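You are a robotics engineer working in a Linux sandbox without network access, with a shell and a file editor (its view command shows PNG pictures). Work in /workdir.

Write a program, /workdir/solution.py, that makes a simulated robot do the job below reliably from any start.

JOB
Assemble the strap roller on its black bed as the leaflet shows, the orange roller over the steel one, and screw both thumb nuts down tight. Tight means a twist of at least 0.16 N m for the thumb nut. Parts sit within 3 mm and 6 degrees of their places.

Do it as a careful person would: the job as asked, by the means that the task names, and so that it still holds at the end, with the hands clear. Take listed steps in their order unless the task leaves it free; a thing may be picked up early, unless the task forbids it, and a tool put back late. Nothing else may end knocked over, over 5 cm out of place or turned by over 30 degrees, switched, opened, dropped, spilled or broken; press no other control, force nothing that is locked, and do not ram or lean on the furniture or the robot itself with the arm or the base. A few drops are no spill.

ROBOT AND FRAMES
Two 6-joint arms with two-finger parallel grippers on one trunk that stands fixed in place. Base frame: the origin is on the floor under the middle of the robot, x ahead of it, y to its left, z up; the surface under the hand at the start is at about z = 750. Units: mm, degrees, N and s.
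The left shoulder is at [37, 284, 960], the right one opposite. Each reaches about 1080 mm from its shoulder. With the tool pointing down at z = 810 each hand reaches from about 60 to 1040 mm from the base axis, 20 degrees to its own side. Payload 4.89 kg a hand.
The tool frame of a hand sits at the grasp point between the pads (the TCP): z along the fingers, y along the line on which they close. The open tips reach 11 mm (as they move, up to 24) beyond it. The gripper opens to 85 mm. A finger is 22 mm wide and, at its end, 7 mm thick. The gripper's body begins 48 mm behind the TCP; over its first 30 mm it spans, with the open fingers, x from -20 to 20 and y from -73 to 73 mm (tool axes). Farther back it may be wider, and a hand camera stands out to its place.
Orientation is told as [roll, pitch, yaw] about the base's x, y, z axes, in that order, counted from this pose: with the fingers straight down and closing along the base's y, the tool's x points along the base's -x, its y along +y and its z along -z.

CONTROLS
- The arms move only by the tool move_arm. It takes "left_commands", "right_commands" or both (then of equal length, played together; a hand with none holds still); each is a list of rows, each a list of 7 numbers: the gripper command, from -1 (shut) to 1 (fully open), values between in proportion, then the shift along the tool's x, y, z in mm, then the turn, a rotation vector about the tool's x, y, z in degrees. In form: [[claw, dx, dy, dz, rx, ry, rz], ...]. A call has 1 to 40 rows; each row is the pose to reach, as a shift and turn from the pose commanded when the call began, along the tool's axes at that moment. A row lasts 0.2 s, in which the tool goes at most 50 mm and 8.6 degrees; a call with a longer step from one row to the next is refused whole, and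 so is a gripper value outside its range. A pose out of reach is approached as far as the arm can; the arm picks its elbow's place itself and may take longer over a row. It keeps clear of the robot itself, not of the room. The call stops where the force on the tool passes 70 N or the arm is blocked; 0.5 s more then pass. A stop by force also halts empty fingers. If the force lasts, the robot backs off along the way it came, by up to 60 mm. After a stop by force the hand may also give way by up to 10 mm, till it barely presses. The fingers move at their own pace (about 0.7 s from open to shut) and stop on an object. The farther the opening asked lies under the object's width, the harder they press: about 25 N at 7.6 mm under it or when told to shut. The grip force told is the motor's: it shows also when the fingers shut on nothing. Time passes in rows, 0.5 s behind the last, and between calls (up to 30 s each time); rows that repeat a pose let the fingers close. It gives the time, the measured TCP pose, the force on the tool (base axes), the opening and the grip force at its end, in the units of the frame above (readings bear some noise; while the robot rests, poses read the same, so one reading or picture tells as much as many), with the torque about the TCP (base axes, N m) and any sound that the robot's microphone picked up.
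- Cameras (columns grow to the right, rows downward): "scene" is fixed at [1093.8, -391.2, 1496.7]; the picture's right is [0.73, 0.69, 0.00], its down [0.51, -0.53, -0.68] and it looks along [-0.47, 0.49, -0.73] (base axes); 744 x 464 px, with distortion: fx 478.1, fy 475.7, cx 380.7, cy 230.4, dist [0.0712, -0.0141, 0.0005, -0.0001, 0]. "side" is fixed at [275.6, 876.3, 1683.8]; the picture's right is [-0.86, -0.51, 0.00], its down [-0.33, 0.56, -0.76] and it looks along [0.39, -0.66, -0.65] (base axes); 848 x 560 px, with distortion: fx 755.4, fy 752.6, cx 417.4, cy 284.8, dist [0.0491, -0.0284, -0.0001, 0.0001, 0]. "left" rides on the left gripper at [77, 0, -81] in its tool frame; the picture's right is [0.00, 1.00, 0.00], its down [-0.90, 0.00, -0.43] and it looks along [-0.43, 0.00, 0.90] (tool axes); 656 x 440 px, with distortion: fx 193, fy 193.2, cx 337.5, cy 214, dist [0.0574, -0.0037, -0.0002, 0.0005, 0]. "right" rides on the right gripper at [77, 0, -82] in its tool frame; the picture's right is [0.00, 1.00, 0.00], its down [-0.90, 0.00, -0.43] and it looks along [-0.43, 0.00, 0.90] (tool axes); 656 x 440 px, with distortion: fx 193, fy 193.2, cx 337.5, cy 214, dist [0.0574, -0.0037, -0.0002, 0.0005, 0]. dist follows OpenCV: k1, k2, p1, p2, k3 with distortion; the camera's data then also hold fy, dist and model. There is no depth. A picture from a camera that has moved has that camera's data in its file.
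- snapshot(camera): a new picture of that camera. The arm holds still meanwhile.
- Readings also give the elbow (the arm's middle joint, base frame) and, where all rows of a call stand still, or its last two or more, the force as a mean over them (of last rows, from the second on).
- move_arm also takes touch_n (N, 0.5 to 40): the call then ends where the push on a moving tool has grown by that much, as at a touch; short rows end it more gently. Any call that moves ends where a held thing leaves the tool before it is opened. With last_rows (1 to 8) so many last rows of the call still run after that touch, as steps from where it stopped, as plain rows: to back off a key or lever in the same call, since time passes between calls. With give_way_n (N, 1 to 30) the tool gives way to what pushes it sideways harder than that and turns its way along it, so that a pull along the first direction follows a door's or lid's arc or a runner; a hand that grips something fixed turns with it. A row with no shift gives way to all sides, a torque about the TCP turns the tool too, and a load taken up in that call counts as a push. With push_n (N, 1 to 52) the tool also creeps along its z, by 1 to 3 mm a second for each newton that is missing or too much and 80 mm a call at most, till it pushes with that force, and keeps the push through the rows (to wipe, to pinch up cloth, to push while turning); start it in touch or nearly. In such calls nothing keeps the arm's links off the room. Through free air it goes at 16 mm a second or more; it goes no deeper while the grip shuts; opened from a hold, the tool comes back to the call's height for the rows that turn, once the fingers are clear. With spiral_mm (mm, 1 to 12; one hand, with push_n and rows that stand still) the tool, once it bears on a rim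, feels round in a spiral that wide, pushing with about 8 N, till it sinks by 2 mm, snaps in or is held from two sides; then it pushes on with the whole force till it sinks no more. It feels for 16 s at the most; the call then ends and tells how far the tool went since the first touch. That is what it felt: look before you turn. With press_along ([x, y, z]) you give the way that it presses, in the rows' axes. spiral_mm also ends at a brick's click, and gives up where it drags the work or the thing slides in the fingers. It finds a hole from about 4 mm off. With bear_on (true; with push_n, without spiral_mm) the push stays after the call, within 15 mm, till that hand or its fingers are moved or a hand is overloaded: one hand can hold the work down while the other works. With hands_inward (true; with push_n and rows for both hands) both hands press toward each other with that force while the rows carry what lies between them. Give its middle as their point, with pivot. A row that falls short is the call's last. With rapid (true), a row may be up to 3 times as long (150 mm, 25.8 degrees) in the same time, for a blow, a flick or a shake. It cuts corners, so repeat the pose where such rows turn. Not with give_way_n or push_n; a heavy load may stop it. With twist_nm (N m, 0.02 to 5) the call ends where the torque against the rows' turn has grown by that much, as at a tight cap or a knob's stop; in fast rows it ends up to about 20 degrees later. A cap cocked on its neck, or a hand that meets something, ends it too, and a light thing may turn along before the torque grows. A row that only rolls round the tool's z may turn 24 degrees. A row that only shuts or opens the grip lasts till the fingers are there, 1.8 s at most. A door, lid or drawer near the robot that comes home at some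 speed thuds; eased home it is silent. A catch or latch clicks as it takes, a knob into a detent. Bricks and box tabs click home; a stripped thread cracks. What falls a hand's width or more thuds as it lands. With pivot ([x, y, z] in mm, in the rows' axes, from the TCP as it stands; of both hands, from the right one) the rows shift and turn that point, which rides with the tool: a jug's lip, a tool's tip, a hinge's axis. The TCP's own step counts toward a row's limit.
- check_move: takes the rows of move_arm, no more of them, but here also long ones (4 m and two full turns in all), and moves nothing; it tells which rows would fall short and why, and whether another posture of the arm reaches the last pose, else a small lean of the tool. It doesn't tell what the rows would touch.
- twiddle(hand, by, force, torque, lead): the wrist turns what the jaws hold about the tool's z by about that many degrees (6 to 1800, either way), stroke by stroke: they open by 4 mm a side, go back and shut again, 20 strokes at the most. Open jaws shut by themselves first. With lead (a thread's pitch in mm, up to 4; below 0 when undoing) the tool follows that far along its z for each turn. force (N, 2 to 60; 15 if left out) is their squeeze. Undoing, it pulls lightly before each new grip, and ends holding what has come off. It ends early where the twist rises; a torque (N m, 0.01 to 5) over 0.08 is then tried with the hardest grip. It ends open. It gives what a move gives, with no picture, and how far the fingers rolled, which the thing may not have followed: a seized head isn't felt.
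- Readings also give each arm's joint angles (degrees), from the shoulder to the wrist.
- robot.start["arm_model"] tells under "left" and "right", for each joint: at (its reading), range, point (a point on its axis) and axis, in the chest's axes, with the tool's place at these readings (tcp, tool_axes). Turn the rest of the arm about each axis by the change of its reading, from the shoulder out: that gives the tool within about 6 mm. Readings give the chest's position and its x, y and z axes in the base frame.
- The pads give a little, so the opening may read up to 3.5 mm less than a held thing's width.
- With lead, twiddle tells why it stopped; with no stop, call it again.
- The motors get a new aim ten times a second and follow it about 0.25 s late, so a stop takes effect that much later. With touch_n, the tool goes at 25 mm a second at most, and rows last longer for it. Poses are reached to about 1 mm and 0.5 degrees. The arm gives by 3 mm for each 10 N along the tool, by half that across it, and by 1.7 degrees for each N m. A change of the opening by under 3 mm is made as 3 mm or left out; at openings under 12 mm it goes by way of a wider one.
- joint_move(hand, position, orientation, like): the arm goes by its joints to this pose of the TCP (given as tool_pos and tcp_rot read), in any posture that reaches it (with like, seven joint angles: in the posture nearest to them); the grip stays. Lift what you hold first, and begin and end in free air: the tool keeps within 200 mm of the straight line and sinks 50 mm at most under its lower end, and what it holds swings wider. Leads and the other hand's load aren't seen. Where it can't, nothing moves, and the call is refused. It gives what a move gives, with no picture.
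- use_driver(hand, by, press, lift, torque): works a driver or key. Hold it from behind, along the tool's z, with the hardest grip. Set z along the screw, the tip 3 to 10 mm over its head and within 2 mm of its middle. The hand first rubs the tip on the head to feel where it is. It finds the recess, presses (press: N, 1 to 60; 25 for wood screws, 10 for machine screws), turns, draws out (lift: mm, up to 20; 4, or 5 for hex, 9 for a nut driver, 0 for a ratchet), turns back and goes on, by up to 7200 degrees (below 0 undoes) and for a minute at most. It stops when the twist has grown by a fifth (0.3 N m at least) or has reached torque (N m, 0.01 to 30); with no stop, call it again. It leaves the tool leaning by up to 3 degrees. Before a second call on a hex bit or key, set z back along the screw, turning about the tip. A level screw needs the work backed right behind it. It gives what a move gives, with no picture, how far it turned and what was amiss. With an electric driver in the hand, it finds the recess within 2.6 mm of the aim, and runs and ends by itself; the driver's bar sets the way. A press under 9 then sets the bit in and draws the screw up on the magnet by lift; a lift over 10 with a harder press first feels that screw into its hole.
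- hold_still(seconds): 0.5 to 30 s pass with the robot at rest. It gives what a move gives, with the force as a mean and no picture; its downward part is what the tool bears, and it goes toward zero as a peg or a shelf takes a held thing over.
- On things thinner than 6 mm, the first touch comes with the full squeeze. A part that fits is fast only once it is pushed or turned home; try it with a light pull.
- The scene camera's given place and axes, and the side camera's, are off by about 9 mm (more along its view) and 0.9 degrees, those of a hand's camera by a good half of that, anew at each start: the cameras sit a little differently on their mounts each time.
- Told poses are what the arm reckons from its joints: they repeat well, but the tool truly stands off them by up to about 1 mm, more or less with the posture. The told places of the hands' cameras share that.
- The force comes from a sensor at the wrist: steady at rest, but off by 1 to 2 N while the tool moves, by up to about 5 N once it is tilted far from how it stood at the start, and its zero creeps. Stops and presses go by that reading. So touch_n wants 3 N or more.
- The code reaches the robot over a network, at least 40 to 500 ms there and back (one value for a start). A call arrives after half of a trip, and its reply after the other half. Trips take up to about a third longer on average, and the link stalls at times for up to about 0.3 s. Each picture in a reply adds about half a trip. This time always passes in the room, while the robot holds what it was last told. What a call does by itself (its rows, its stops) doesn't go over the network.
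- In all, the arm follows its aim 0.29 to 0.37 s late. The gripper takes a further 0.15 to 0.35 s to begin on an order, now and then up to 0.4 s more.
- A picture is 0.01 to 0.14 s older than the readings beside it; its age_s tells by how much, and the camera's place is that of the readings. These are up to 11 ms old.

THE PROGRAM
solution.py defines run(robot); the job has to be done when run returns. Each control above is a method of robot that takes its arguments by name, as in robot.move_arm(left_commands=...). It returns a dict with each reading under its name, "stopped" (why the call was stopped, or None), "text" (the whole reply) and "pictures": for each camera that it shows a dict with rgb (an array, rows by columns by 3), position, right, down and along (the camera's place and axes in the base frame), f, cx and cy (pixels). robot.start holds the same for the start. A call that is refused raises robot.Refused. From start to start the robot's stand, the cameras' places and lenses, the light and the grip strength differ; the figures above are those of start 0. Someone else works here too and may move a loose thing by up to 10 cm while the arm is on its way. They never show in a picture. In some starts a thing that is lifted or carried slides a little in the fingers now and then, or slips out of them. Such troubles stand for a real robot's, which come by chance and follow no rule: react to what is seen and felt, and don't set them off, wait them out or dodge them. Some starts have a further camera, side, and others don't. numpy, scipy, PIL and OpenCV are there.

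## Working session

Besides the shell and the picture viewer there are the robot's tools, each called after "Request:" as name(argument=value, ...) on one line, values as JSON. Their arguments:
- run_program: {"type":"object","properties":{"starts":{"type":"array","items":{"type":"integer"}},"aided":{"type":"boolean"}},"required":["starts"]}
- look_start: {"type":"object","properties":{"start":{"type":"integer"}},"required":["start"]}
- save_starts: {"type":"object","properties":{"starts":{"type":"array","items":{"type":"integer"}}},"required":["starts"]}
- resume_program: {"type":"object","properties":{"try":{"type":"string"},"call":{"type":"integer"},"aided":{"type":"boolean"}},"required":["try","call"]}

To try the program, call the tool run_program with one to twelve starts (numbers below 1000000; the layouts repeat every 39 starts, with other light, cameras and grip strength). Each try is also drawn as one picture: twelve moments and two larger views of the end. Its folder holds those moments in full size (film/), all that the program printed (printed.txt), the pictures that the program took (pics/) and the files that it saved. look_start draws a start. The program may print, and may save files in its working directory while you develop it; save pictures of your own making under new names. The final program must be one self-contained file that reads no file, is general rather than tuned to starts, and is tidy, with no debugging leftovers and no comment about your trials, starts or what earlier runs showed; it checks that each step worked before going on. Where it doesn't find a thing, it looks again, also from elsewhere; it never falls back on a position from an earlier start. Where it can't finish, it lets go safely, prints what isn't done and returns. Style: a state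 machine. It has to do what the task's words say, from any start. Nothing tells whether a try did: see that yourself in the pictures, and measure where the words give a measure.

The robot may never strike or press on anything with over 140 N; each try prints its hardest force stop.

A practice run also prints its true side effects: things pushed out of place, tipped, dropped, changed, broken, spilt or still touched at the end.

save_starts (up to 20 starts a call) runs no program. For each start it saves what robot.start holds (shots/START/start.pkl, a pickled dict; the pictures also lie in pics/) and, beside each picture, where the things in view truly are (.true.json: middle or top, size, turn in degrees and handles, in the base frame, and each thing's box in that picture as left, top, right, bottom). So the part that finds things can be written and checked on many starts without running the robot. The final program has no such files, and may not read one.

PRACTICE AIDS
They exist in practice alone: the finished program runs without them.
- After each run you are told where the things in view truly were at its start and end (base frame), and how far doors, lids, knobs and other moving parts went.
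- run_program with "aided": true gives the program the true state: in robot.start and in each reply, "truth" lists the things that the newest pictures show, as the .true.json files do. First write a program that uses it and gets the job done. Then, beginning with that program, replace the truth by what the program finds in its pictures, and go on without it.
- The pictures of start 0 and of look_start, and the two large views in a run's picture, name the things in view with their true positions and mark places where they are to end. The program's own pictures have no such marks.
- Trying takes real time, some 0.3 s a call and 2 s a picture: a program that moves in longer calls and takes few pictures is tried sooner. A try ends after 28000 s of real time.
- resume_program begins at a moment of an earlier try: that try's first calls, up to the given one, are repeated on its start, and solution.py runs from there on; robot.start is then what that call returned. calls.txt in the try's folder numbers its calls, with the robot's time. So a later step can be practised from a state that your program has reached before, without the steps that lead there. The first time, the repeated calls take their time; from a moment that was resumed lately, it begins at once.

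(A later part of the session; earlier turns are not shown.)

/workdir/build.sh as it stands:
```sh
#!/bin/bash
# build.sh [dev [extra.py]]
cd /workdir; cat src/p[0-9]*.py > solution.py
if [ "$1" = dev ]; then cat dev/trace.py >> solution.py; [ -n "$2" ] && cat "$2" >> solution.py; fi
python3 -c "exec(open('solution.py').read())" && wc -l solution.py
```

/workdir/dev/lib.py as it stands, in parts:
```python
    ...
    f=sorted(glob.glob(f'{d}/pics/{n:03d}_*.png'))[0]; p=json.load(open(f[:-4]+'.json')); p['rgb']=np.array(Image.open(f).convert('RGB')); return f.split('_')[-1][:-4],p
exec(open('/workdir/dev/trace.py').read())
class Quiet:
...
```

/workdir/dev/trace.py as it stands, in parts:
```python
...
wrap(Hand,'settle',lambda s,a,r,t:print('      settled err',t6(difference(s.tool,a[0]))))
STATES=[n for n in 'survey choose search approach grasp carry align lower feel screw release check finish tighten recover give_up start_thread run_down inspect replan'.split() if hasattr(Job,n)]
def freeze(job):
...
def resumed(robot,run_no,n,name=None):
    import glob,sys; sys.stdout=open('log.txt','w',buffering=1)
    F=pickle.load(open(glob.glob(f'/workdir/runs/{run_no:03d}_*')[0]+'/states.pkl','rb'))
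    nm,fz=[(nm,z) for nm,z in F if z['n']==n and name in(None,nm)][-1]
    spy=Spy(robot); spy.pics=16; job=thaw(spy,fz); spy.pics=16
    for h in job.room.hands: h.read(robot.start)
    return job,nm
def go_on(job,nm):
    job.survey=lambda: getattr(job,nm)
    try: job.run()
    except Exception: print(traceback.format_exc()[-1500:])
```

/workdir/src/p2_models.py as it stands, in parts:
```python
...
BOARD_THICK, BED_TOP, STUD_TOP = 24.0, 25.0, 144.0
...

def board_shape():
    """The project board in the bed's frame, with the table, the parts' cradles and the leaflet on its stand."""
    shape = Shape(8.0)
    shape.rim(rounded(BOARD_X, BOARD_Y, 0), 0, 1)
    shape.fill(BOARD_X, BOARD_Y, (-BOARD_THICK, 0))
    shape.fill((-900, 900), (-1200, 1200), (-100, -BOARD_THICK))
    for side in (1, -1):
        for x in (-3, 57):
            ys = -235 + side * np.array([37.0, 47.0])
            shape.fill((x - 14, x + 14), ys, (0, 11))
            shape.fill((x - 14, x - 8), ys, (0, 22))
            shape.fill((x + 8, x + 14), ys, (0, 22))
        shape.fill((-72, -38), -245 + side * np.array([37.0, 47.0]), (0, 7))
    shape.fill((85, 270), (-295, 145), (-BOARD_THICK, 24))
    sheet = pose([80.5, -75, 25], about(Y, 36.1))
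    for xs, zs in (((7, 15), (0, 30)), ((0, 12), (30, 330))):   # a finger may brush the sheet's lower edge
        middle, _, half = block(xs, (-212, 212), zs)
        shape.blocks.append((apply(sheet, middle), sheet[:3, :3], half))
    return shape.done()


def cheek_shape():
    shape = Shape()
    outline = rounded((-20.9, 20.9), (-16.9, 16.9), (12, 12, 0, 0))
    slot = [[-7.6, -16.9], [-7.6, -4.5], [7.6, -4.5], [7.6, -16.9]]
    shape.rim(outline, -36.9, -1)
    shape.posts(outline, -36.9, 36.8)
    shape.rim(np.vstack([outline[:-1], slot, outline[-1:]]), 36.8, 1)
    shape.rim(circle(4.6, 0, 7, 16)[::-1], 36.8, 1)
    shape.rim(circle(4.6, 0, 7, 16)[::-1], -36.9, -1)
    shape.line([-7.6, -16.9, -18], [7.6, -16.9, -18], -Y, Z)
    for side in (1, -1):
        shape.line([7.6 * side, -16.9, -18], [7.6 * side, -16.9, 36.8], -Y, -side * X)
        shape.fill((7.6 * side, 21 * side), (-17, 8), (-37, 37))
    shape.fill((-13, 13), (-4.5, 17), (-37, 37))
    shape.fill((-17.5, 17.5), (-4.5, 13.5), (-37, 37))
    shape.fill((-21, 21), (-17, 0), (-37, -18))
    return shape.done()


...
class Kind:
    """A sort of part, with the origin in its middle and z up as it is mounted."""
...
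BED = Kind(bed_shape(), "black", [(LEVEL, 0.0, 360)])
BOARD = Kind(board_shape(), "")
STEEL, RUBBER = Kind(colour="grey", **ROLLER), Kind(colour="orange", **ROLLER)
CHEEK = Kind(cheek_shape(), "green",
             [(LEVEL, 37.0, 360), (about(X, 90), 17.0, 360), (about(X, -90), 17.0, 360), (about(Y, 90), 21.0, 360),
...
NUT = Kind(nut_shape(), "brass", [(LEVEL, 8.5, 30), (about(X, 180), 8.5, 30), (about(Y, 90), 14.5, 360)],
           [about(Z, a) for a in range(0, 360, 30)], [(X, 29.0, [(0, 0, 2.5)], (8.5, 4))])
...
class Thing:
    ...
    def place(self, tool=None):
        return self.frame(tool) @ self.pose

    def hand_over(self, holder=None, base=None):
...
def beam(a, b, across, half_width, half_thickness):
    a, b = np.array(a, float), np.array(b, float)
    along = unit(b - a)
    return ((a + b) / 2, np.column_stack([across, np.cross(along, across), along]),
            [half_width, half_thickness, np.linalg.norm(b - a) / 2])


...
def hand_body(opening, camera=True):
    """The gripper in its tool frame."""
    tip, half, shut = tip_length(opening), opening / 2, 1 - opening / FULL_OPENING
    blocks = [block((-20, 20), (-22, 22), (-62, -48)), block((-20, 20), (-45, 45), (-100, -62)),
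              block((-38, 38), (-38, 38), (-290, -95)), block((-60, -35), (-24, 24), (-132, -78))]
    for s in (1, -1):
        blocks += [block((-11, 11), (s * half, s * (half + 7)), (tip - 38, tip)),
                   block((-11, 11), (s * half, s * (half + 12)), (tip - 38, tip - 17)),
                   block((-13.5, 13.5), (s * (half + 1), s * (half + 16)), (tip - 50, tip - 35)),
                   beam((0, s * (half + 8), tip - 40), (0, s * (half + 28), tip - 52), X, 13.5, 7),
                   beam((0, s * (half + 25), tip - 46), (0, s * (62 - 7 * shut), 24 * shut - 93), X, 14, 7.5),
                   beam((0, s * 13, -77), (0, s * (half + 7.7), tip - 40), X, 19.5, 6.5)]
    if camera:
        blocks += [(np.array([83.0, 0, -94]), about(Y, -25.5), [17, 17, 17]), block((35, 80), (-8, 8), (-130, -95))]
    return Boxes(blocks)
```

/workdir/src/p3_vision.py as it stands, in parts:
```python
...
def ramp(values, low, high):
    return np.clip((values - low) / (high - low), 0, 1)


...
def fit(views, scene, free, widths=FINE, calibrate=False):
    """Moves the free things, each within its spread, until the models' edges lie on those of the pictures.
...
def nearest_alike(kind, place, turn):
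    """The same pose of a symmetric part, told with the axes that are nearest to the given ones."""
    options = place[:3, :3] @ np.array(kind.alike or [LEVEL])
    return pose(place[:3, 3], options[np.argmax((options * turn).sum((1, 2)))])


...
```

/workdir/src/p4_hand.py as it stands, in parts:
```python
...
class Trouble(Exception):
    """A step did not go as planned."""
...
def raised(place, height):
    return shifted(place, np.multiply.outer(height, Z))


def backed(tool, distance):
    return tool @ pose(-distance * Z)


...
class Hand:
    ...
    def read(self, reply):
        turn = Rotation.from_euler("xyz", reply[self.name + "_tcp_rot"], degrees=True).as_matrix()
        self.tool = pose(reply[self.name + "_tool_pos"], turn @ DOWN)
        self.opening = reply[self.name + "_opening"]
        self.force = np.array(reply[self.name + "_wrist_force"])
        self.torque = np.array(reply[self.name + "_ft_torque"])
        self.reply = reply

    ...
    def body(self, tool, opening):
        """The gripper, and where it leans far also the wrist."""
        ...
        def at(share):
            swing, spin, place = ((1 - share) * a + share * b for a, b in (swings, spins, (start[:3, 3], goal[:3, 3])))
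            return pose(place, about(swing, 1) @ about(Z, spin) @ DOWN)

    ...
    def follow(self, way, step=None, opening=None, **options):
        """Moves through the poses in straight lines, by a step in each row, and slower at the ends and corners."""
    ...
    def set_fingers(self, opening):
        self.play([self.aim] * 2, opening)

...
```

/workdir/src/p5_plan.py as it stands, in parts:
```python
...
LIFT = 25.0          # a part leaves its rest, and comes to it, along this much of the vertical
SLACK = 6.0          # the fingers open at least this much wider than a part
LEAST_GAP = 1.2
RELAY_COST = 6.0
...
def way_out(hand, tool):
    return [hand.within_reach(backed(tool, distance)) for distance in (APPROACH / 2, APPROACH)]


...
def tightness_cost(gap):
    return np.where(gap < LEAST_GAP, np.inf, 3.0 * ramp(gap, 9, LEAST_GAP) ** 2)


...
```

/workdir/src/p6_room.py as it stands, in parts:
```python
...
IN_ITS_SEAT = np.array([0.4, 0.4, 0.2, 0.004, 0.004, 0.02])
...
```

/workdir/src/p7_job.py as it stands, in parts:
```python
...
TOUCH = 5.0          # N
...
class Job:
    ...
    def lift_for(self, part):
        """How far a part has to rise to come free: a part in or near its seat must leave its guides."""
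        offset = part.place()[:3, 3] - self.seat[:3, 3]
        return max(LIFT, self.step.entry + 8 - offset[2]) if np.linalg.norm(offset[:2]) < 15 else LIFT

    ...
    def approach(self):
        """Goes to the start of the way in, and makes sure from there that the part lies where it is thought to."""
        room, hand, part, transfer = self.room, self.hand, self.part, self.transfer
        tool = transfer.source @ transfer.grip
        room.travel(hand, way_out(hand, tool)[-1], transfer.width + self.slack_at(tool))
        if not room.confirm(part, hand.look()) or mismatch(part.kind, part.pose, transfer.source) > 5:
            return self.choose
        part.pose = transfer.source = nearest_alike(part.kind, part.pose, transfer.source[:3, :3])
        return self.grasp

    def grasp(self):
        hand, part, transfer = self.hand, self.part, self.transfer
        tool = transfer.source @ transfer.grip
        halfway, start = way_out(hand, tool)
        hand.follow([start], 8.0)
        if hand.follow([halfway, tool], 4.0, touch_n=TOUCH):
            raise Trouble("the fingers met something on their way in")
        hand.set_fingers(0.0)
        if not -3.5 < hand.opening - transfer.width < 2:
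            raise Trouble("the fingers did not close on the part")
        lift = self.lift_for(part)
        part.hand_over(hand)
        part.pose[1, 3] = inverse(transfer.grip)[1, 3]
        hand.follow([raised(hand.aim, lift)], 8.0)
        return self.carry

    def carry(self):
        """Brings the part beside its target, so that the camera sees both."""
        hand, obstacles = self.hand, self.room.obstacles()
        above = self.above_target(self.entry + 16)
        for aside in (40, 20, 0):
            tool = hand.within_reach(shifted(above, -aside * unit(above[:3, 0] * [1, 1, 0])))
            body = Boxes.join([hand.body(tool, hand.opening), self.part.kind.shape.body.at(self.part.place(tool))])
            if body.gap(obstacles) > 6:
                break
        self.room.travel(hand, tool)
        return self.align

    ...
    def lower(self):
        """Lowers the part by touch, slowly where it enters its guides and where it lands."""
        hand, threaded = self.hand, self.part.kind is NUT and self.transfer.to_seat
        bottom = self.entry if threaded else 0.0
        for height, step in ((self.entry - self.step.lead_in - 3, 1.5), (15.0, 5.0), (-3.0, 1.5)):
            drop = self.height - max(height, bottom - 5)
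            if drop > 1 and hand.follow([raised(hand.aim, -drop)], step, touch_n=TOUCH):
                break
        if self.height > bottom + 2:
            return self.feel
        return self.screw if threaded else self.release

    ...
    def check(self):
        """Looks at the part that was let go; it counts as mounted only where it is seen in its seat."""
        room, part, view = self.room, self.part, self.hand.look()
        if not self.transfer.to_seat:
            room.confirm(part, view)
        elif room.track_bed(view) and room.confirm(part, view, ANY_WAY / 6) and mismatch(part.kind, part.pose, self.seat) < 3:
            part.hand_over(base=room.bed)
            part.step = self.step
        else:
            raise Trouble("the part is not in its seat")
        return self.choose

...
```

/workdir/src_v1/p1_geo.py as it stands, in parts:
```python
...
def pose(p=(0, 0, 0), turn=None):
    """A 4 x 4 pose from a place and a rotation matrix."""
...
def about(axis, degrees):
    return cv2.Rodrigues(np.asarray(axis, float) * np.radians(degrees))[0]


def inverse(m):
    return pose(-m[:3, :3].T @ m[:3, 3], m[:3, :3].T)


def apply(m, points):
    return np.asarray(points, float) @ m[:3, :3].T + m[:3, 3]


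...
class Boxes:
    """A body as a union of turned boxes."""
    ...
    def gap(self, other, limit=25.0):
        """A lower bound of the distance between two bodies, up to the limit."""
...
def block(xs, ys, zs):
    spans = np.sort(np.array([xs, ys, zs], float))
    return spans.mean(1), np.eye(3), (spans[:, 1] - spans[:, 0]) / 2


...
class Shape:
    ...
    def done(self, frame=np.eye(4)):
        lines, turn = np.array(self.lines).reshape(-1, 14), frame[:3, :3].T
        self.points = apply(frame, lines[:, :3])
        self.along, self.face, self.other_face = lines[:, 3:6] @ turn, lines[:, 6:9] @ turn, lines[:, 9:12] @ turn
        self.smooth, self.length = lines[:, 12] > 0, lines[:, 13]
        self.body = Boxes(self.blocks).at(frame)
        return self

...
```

View /workdir/v/a.png

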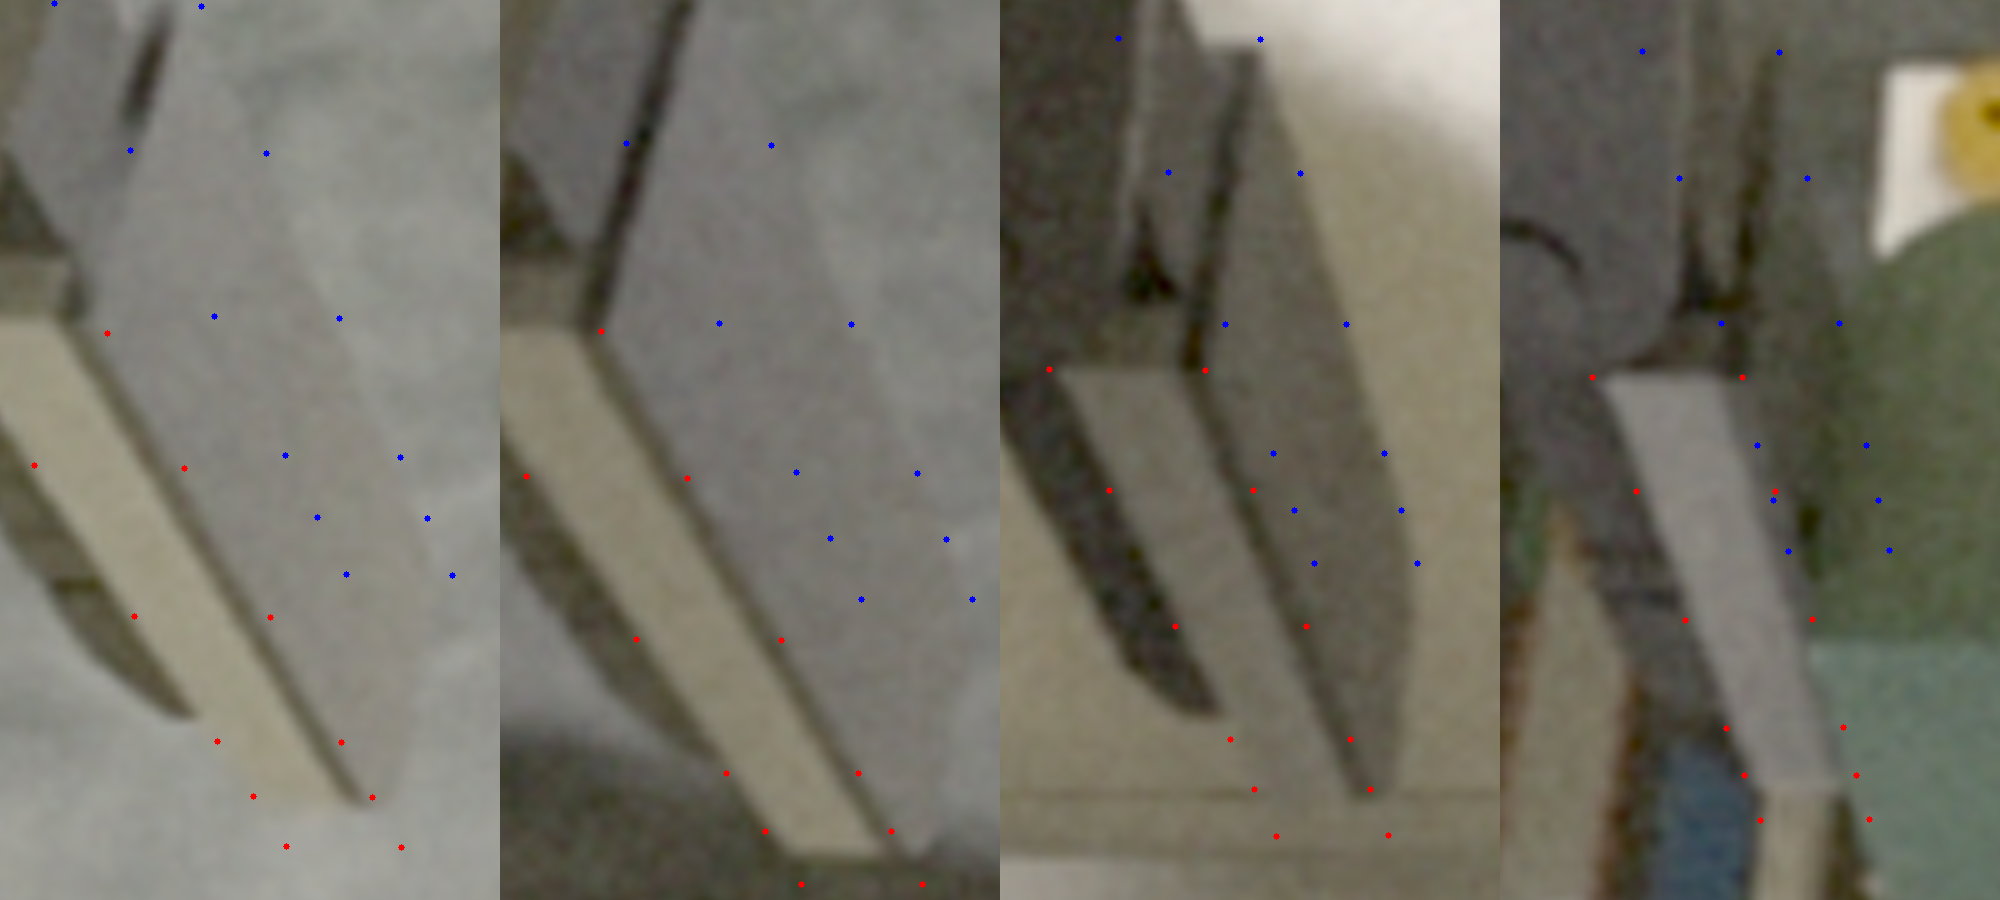

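```bash
cd /workdir; python3 - <<'E'
p='src/p2_models.py'; s=open(p).read()
old=s[s.index('    sheet = pose([80.5'):s.index('def cheek_shape')]
new='''    shape.blocks += [sheet_block((8, 16), (0, 30)), sheet_block((0, 12), (30, 330))]   # its lower edge can be eased back
    return shape.done()


'''
s=s.replace(old,new)
s=s.replace('''def board_shape():''','''def sheet_block(depths, heights):
    """A slab of the leaflet, which leans back from the front edge of its stand."""
    sheet = pose([79.5, -75, 25], about(Y, 36.1))
    middle, _, half = block(depths, (-212, 212), heights)
    return apply(sheet, middle), sheet[:3, :3], half


def board_shape():''')
s=s.replace('(-295, 145), (-BOARD_THICK, 24))','(-295, 145), (-BOARD_THICK, 25))')
s=s.replace('''BOARD = Kind(board_shape(), "")
''','''BOARD = Kind(board_shape(), "")
LEAFLET_EDGE = Boxes([sheet_block((0, 12), (0, 40))])
''')
s=s.replace('''                   block((-11, 11), (s * half, s * (half + 12)), (tip - 38, tip - 17)),
''','''                   beam((0, s * (half + 5), tip - 6), (0, s * (half + 27), tip - 49), X, 9, 4),
''').replace('(s * half, s * (half + 7)), (tip - 38, tip))','(s * half, s * (half + 7.5)), (tip - 38, tip))')
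open(p,'w').write(s)

p='src/p5_plan.py'; s=open(p).read()
s=s.replace('SLACK = 6.0 ','SLACK = 5.0 ').replace('LEAST_GAP = 1.2','LEAST_GAP = 0.3')
s=s.replace('3.0 * ramp(gap, 9, LEAST_GAP) ** 2)','3.0 * ramp(gap, 9, 1) ** 2 + 4.0 * ramp(gap, 2, 0))')
open(p,'w').write(s)

p='src/p7_job.py'; s=open(p).read()
old=s[s.index('    def grasp(self):'):s.index('    def carry(self):')]
new='''    def make_room(self):
        """Where the leaflet overhangs the way in, the back of a finger eases it aside by a few millimetres."""
        hand, tool, opening = self.hand, self.transfer.source @ self.transfer.grip, self.hand.asked
        edge = LEAFLET_EDGE.at(self.room.board.pose)
        back = next(back for back in range(99) if hand.body(backed(tool, back), opening).gap(edge) > 1.5)
        if back > 2:
            beside = backed(tool, back)
            self.reach_in(beside)
            hand.set_fingers(opening + 12)
            hand.follow([beside @ pose(6.5 * Y * np.sign(tool[:3, 1] @ self.room.board.pose[:3, 0])), beside], 2.0)
            hand.set_fingers(opening)
        return self.grasp

    def reach_in(self, tool):
        """Moves the open fingers along their way in, as far as the given pose."""
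        hand = self.hand
        way = [place for place in way_out(hand, tool) if apply(inverse(hand.tool), place[:3, 3])[2] > 10]
        hand.follow([*way, tool], 4.0, touch_n=TOUCH)
        if np.linalg.norm(hand.tool[:3, 3] - tool[:3, 3]) > 3:
            raise Trouble("the fingers met something on their way in")

    def grasp(self):
        hand, part, transfer = self.hand, self.part, self.transfer
        self.reach_in(transfer.source @ transfer.grip)
        hand.set_fingers(0.0)
        if not -3.5 < hand.opening - transfer.width < 2:
            raise Trouble("the fingers did not close on the part")
        lift = self.lift_for(part)
        part.hand_over(hand)
        part.pose[1, 3] = inverse(transfer.grip)[1, 3]
        hand.follow([raised(hand.aim, lift)], 8.0)
        return self.carry

'''
s=s.replace(old,new)
s=s.replace('''transfer.source[:3, :3])
        return self.grasp
''','''transfer.source[:3, :3])
        hand.follow(way_out(hand, transfer.source @ transfer.grip)[-1:], 8.0)
        return self.make_room
''')
s=s.replace('''        bottom = self.entry if threaded else 0.0
''','''        start, bottom = self.height, self.entry if threaded else 0.0
''').replace('''        if self.height > bottom + 2:
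            return self.feel
''','''        if self.height > bottom + 2:
            return self.lower if self.height < start - 2 else self.feel
''')
s=s.replace('''            part.hand_over(base=room.bed)
            part.step = self.step
''','''            part.pose = nearest_alike(part.kind, self.seat, part.pose[:3, :3]) if part.kind is not NUT else part.pose
            part.hand_over(base=room.bed)
            part.step = self.step
            fit([view], room.things, {part: IN_ITS_SEAT})
''')
open(p,'w').write(s)
p='dev/trace.py'; s=open(p).read()
s=s.replace("approach grasp carry","approach make_room grasp carry")
open(p,'w').write(s)
E
cat dev/t2.py; python3 dev/t2.py 0 1 2 5
```

```text
exec(open('/workdir/dev/lib.py').read())
R=FakeRobot(pickle.load(open('/workdir/shots/18/start.pkl','rb'))); H=[Hand(R,n) for n in('left','right')]
for b in (BEDS if len(sys.argv)<2 else [BEDS[int(a)] for a in sys.argv[1:]]):
    S=true_scene(b); B=S[0].pose; print('==',b)
    for step,part in zip(STEPS,S[2:]):
        seat=B@step.seat
        for n in range(4):
            t0=time.time(); obs=bodies([t for t in S if t is not part])
            tr=plan_transfer(part,step,seat,H,B,obs)
            if tr is None: print(step.name,'NONE'); part.pose=seat; break
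            h=tr.hand; a,c=tr.source@tr.grip,tr.target@tr.grip; ent=step.entry+8 if tr.to_seat else LIFT
            t1=time.time()
            h.aim=raised(a,LIFT); part.holder=h; h.held=part; part.pose=inverse(tr.grip)
            way=plan_route(h,h.within_reach(raised(c,ent+12)),tr.width,obs)
            part.holder=h.held=None; part.pose=tr.target
            print(f"{step.name:19s}{h.name:6s}w{tr.width:.0f} cost {tr.cost:4.1f} lean {lean_of(a,-1):3.0f} {lean_of(c,-1):3.0f} roll {h.reach(a)[1]:4.0f} {h.reach(c)[1]:4.0f} spare {h.reach(raised(a,LIFT))[0]:3.0f} {h.reach(raised(c,ent))[0]:3.0f} gap {clearance(h,a,tr.width,LIFT,obs):4.1f} {clearance(h,c,tr.width,ent,obs):4.1f} tip",np.round(apply(tr.grip,Z*tip_length(tr.width))),'' if tr.to_seat else np.round(tr.target[:3,3]-B[:3,3]),f"top {max(w[2,3] for w in way)-way[-1][2,3]:.0f} t {t1-t0:.1f} {time.time()-t1:.1f}")
            if tr.to_seat: break
== (760, 155)
  PLAN left cheek left w42.0 cost 2.2 lean 8 8 seat=True target [772. 209. 836.   0.   0.   0.] 0.4s
left cheek         left  w42 cost  2.2 lean   8   8 roll  -89  -81 spare 150 115 gap  9.1  7.3 tip [ 0. -3. 16.]  top 0 t 0.4 0.0
  PLAN right cheek left w42.0 cost 1.7 lean 0 0 seat=True target [772. 101. 836.   0.   0. 180.] 0.2s
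right cheek        left  w42 cost  1.7 lean   0   0 roll   19  -76 spare  70  92 gap 10.0  5.9 tip [ 0. -4. 16.]  top 0 t 0.2 0.0
  PLAN steel roller right w30.0 cost 4.8 lean 18 12 seat=True target [772.   155.   825.   -18.82  -0.   179.01] 2.7s
steel roller       right w30 cost  4.8 lean  18  12 roll   75   59 spare 168  42 gap  2.0  7.6 tip [ 0. -0. -7.]  top 38 t 2.7 0.1
  PLAN orange roller left w30.0 cost 0.7 lean 0 0 seat=True target [772. 155. 855.   0.   0.   0.] 0.1s
orange roller      left  w30 cost  0.7 lean   0   0 roll  -63  -80 spare  61 141 gap 10.0  9.1 tip [  0.   0. -10.]  top 38 t 0.1 0.1
  PLAN left pressure pad left w14.0 cost 2.1 lean 3 3 seat=True target [772. 198. 876.   0.   0.   0.] 0.6s
left pressure pad  left  w14 cost  2.1 lean   3   3 roll   87  -82 spare 247 148 gap 10.0  4.2 tip [0. 0. 0.]  top 42 t 0.5 0.1
  PLAN right pressure pad left w14.0 cost 1.9 lean 3 3 seat=True target [772. 112. 876.   0.   0.   0.] 0.6s
right pressure pad left  w14 cost  1.9 lean   3   3 roll  -70  -78 spare 155 129 gap 10.0  4.2 tip [ 0. -0.  0.]  top 42 t 0.5 0.1
  PLAN bridge bar left w24.0 cost 1.0 lean 0 0 seat=True target [772. 155. 896. 180.   0.   0.] 0.2s
bridge bar         left  w24 cost  1.0 lean   0   0 roll  -61  -80 spare  97 130 gap  6.5 10.0 tip [ 0. -0.  9.]  top 0 t 0.2 0.1
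  PLAN left thumb nut right w29.0 cost 7.7 lean 0 0 seat=False target [710.   19.  782.5   0.    0.   90. ] 0.1s
left thumb nut     right w29 cost  7.7 lean   0   0 roll    7  -24 spare 124 135 gap  8.5  8.5 tip [ 0.  0. -2.] [ -50. -136.    8.] top 4 t 0.1 0.0
  PLAN left thumb nut left w29.0 cost 0.8 lean 0 0 seat=True target [772.  216.  910.5   0.    0.   90. ] 0.1s
left thumb nut     left  w29 cost  0.8 lean   0   0 roll   -8    6 spare 156 145 gap  8.5  8.5 tip [ 0.  0. -2.]  top 0 t 0.1 0.1
  PLAN right thumb nut right w29.0 cost 1.3 lean 0 0 seat=True target [772.   94.  910.5   0.    0.  120. ] 0.1s
right thumb nut    right w29 cost  1.3 lean   0   0 roll   11    3 spare 140  13 gap  8.5  8.5 tip [ 0.  0. -2.]  top 0 t 0.1 0.1
  PLAN strap guide left w52.0 cost 1.4 lean 15 15 seat=True target [730.  155.  822.5   0.    0.    0. ] 0.3s
strap guide        left  w52 cost  1.4 lean  15  15 roll  -57   12 spare  34 256 gap 10.0  6.8 tip [ 4.  0. -6.]  top 104 t 0.3 0.1
== (860, 105)
  PLAN left cheek left w42.0 cost 2.4 lean 0 0 seat=True target [872. 159. 836.   0.   0.   0.] 0.2s
left cheek         left  w42 cost  2.4 lean   0   0 roll  -88  -81 spare  50  21 gap 10.0  5.9 tip [ 0. -4. 16.]  top 0 t 0.2 0.0
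  PLAN right cheek right w34.0 cost 6.0 lean 23 23 seat=True target [872.  51. 836.   0.   0. 180.] 0.2s
right cheek        right w34 cost  6.0 lean  23  23 roll   79  -23 spare  22  33 gap 10.0  3.6 tip [-2.  0. 16.]  top 0 t 0.2 0.1
  PLAN steel roller right w30.0 cost 5.6 lean 18 24 seat=True target [872.   105.   825.   -37.42  -0.   176.07] 1.4s
steel roller       right w30 cost  5.6 lean  18  24 roll   79   64 spare  90  28 gap  2.2 10.0 tip [ 0.  0. -7.]  top 39 t 1.4 0.1
  PLAN orange roller left w30.0 cost 2.6 lean 14 8 seat=True target [872. 105. 855.   0.   0. 180.] 0.3s
orange roller      left  w30 cost  2.6 lean  14   8 roll  -64  -80 spare  14  45 gap  4.7  9.0 tip [  0.   1. -10.]  top 38 t 0.3 0.1
  PLAN left pressure pad left w14.0 cost 2.1 lean 3 3 seat=True target [872. 148. 876.   0.   0. 180.] 0.6s
left pressure pad  left  w14 cost  2.1 lean   3   3 roll  -87  -80 spare 134  40 gap 10.0  4.2 tip [ 0. -0.  0.]  top 42 t 0.5 0.1
  PLAN right pressure pad left w14.0 cost 2.0 lean 3 3 seat=True target [872.  62. 876.   0.   0.   0.] 0.5s
right pressure pad left  w14 cost  2.0 lean   3   3 roll  -69  -76 spare  43  20 gap 10.0  4.2 tip [ 0. -0.  0.]  top 42 t 0.3 0.1
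  PLAN bridge bar left w24.0 cost 2.5 lean 8 8 seat=True target [872. 105. 896.   0. 180.   0.] 0.1s
bridge bar         left  w24 cost  2.5 lean   8   8 roll  -63  -80 spare   8  35 gap  5.1 10.0 tip [ 0. -1.  9.]  top 0 t 0.1 0.1
  PLAN left thumb nut right w29.0 cost 7.7 lean 0 0 seat=False target [810.  -31.  782.5   0.    0.   90. ] 0.1s
left thumb nut     right w29 cost  7.7 lean   0   0 roll   11  -18 spare  40  74 gap  8.5  8.5 tip [ 0.  0. -2.] [ -50. -136.    8.] top 4 t 0.1 0.0
  PLAN left thumb nut left w29.0 cost 0.8 lean 0 0 seat=True target [872.  166.  910.5  -0.   -0.  -90. ] 0.1s
left thumb nut     left  w29 cost  0.8 lean   0   0 roll   -8    8 spare  44  39 gap  8.5  8.5 tip [ 0.  0. -2.]  top 0 t 0.1 0.1
  PLAN right thumb nut right w29.0 cost 11.4 lean 0 0 seat=False target [810.  -31.  782.5   0.    0.   90. ] 0.1s
right thumb nut    right w29 cost 11.4 lean   0   0 roll   15  -18 spare  52  74 gap  8.5  8.5 tip [ 0.  0. -2.] [ -50. -136.    8.] top 4 t 0.1 0.0
  PLAN right thumb nut left w29.0 cost 4.5 lean 3 3 seat=True target [872.   44.  910.5   0.    0.   60. ] 0.1s
right thumb nut    left  w29 cost  4.5 lean   3   3 roll   -8  -14 spare  58  11 gap  7.9  7.9 tip [ 0. -0. -1.]  top 0 t 0.1 0.1
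  PLAN strap guide right w52.0 cost 1.8 lean 15 15 seat=True target [830.  105.  822.5   0.    0.  180. ] 0.2s
strap guide        right w52 cost  1.8 lean  15  15 roll   94  -27 spare 145  38 gap 10.0  6.8 tip [-4.  0. -6.]  top 104 t 0.2 0.1
== (760, 55)
  PLAN left cheek left w42.0 cost 2.0 lean 8 8 seat=True target [772. 109. 836.   0.   0.   0.] 0.2s
left cheek         left  w42 cost  2.0 lean   8   8 roll  -81  -73 spare 124  78 gap  9.1  7.3 tip [ 0. -3. 16.]  top 0 t 0.2 0.1
  PLAN right cheek left w42.0 cost 1.8 lean 0 0 seat=True target [772.   1. 836.   0.   0. 180.] 0.2s
right cheek        left  w42 cost  1.8 lean   0   0 roll   25  -69 spare  19  50 gap 10.0  5.9 tip [ 0. -4. 16.]  top 0 t 0.2 0.1
  PLAN steel roller left w30.0 cost 4.8 lean 18 3 seat=True target [772.  55. 825.   0.   0.   0.] 2.4s
steel roller       left  w30 cost  4.8 lean  18   3 roll  -59  -73 spare  23 108 gap  2.0  6.3 tip [ 0. -0. -7.]  top 45 t 2.4 0.1
  PLAN orange roller right w30.0 cost 0.8 lean 0 0 seat=True target [772.  55. 855.   0.   0. 180.] 0.1s
orange roller      right w30 cost  0.8 lean   0   0 roll   81   65 spare 182  47 gap 10.0 10.0 tip [  0.   0. -10.]  top 38 t 0.1 0.1
  PLAN left pressure pad right w14.0 cost 1.9 lean 3 3 seat=True target [772.  98. 876.   0.   0. 180.] 0.6s
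left pressure pad  right w14 cost  1.9 lean   3   3 roll   56   63 spare  17  29 gap 10.0  4.2 tip [ 0. -0.  0.]  top 42 t 0.4 0.0
  PLAN right pressure pad left w14.0 cost 1.8 lean 3 3 seat=True target [772.  12. 876.   0.   0.   0.] 0.7s
right pressure pad left  w14 cost  1.8 lean   3   3 roll  -64  -70 spare 101  86 gap 10.0  4.2 tip [ 0. -0.  0.]  top 42 t 0.6 0.0
  PLAN bridge bar left w24.0 cost 0.9 lean 0 0 seat=True target [772.  55. 896. 180.   0.   0.] 0.1s
bridge bar         left  w24 cost  0.9 lean   0   0 roll  -55  -72 spare  32  91 gap  6.5 10.0 tip [ 0. -0.  9.]  top 0 t 0.1 0.1
  PLAN left thumb nut right w29.0 cost 4.3 lean 3 3 seat=True target [772.  116.  910.5   0.    0.  120. ] 0.1s
left thumb nut     right w29 cost  4.3 lean   3   3 roll   14    2 spare 163  15 gap  7.9  7.9 tip [ 0. -0. -1.]  top 0 t 0.1 0.1
  PLAN right thumb nut right w29.0 cost 0.8 lean 0 0 seat=True target [772.   -6.  910.5   0.    0.  120. ] 0.1s
right thumb nut    right w29 cost  0.8 lean   0   0 roll  -11    9 spare 158  65 gap  8.5  8.5 tip [ 0.  0. -2.]  top 0 t 0.1 0.1
  PLAN strap guide right w52.0 cost 1.5 lean 8 8 seat=True target [730.   55.  822.5   0.    0.    0. ] 0.2s
strap guide        right w52 cost  1.5 lean   8   8 roll  -89  -27 spare 236 121 gap 10.0  5.2 tip [ 2.  0. -6.]  top 104 t 0.2 0.1
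== (860, 5)
  PLAN left cheek left w42.0 cost 4.1 lean 15 15 seat=True target [872.  59. 836.   0.   0.   0.] 0.2s
left cheek         left  w42 cost  4.1 lean  15  15 roll  -85  -78 spare  45  16 gap 10.0  4.1 tip [ 0. -5. 16.]  top 0 t 0.2 0.0
  PLAN right cheek right w34.0 cost 5.0 lean 8 8 seat=True target [872. -49. 836.   0.   0. 180.] 0.2s
right cheek        right w34 cost  5.0 lean   8   8 roll   82  -16 spare  28  18 gap 10.0  2.3 tip [-1.  0. 16.]  top 0 t 0.2 0.1
  PLAN steel roller right w30.0 cost 5.0 lean 18 12 seat=True target [872.     5.   825.   -18.82  -0.   179.01] 1.4s
steel roller       right w30 cost  5.0 lean  18  12 roll   87   71 spare 123  44 gap  2.0  7.6 tip [ 0. -0. -7.]  top 38 t 1.4 0.1
  PLAN orange roller right w30.0 cost 1.4 lean 3 7 seat=True target [872.     5.   855.    -9.42  -0.   179.75] 0.1s
orange roller      right w30 cost  1.4 lean   3   7 roll   87   71 spare 103  20 gap  9.9  6.9 tip [  0.  -1. -10.]  top 38 t 0.1 0.1
  PLAN left pressure pad left w14.0 cost 2.6 lean 3 3 seat=True target [872.  48. 876.   0.   0.   0.] 0.5s
left pressure pad  left  w14 cost  2.6 lean   3   3 roll  -81  -75 spare 115  14 gap 10.0  3.7 tip [ 0. -0.  0.]  top 42 t 0.4 0.1
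  PLAN right pressure pad right w14.0 cost 2.8 lean 3 3 seat=True target [872. -38. 876.   0.   0. 180.] 0.6s
right pressure pad right w14 cost  2.8 lean   3   3 roll   79   74 spare 104  10 gap 10.0  3.7 tip [ 0. -0.  0.]  top 42 t 0.5 0.1
  PLAN bridge bar right w24.0 cost 3.4 lean 15 15 seat=True target [872.   5. 896.   0.   0. 180.] 0.2s
bridge bar         right w24 cost  3.4 lean  15  15 roll   92   74 spare 167  10 gap  8.8 10.0 tip [ 0. -1. -4.]  top 0 t 0.2 0.1
  PLAN left thumb nut right w29.0 cost 9.7 lean 8 8 seat=False target [810.  145.  782.5   0.    0.  120. ] 0.1s
left thumb nut     right w29 cost  9.7 lean   8   8 roll  -13    1 spare  90  15 gap  7.1  7.1 tip [ 0. -1. -1.] [-50. 140.   8.] top 124 t 0.1 0.1
  PLAN left thumb nut left w29.0 cost 1.9 lean 0 0 seat=True target [872.   66.  910.5   0.    0.   90. ] 0.2s
left thumb nut     left  w29 cost  1.9 lean   0   0 roll   10   15 spare 120   5 gap  8.5  8.5 tip [ 0.  0. -2.]  top 0 t 0.2 0.1
  PLAN right thumb nut right w29.0 cost 4.3 lean 3 3 seat=True target [872.  -56.  910.5   0.    0.  120. ] 0.1s
right thumb nut    right w29 cost  4.3 lean   3   3 roll   -8   15 spare  75  16 gap  7.9  8.2 tip [ 0. -0. -1.]  top 0 t 0.2 0.1
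  PLAN strap guide right w52.0 cost 1.4 lean 8 8 seat=True target [830.    5.  822.5   0.    0.    0. ] 0.2s
strap guide        right w52 cost  1.4 lean   8   8 roll  -86  -21 spare 145  65 gap 10.0  5.2 tip [ 2.  0. -6.]  top 104 t 0.2 0.1
```

```bash
cd /workdir; cat > dev/x1.py <<'E'
def run(robot):
    go_on(*resumed(robot,14,91,'choose'))
E
./build.sh dev dev/x1.py; sed -n '88,94p' runs/014_start18/calls.txt | cut -c1-150
```

```text
1662 solution.py
88 195.3 s move_arm
89 197.3 s move_arm
90 198.3 s hold_still
91 198.4 s snapshot
92 205.0 s move_arm
93 208.9 s move_arm
94 210.0 s hold_still
```

Request:
resume_program(try="014_start18", call=91, aided=true)

```text
start 18: the program ran to its end; ended at 544 s after 176 calls; force stops 0; side effects: sr nut0 is still touched; picture: runs/015_start18/film.png
truly, at the start (base frame, mm): slotted cheek middle [805.0, 205.0, 811.0], turned 90.0 degrees; brass pressure pad middle [723.0, 205.0, 788.0], turned -90.0 degrees; slotted cheek middle [805.0, -77.0, 811.0], turned 0.0 degrees; brass pressure pad middle [723.0, -72.0, 788.0], turned -90.0 degrees; steel roller middle [817.0, -180.0, 793.0], turned -166.0 degrees; rubber roller middle [757.0, -180.0, 793.0], turned -166.0 degrees; bridge bar middle [705.0, -190.0, 788.0], turned -90.0 degrees; strap guide middle [730.0, -325.0, 797.0], turned 0.0 degrees; thumb nut middle [817.0, -275.0, 782.0], turned -90.0 degrees; thumb nut middle [817.0, -335.0, 782.0], turned -90.0 degrees; roller bed middle [760.0, 55.0, 846.0], turned -90.0 degrees; cream project board middle [858.0, -60.0, 774.0], turned -90.0 degrees; narrow cloth offcut middle [865.0, 271.0, 751.0], its own corners [[795.0, 325.0, 751.0], [849.0, 222.0, 752.0], [932.0, 251.0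, 750.0], [934.0, 305.0, 762.0]], 100% lying open
truly, at the end (base frame, mm): slotted cheek middle [772.0, 109.0, 836.0], turned 90.0 degrees; brass pressure pad middle [773.0, 98.0, 876.0], turned -90.0 degrees; slotted cheek middle [773.0, 1.0, 836.0], turned -89.0 degrees; brass pressure pad middle [773.0, 11.0, 880.0], turned -89.0 degrees; steel roller middle [773.0, 56.0, 825.0], turned -180.0 degrees; rubber roller middle [773.0, 56.0, 855.0], turned 176.0 degrees; bridge bar middle [773.0, 54.0, 898.0], turned -90.0 degrees; strap guide middle [730.0, -325.0, 798.0], turned 0.0 degrees; thumb nut middle [772.0, 116.0, 923.0], turned -128.0 degrees; thumb nut middle [817.0, -335.0, 782.0], turned -90.0 degrees; roller bed middle [760.0, 55.0, 846.0], turned -90.0 degrees; leaflet middle [939.0, -19.0, 932.0], turned -89.0 degrees; cream project board middle [858.0, -60.0, 774.0], turned -90.0 degrees; narrow cloth offcut middle [865.0, 271.0, 751.0], its own corners [[795.0, 325.0, 751.0], [849.0, 222.0, 752.0], [932.0, 251.0, 750.0], [934.0, 305.0, 762.0]], 100% lying open; large cloth offcut middle [965.0, 223.0, 754.0], its own corners [[919.0, 305.0, 761.0], [880.0, 200.0, 753.0], [1033.0, 114.0, 752.0], [1042.0, 260.0, 751.0]], 100% lying open; long strap blank middle [1024.0, 103.0, 750.0], its own corners [[866.0, 60.0, 750.0], [881.0, 24.0, 750.0], [1182.0, 146.0, 750.0], [1168.0, 182.0, 750.0]], 100% lying open
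```

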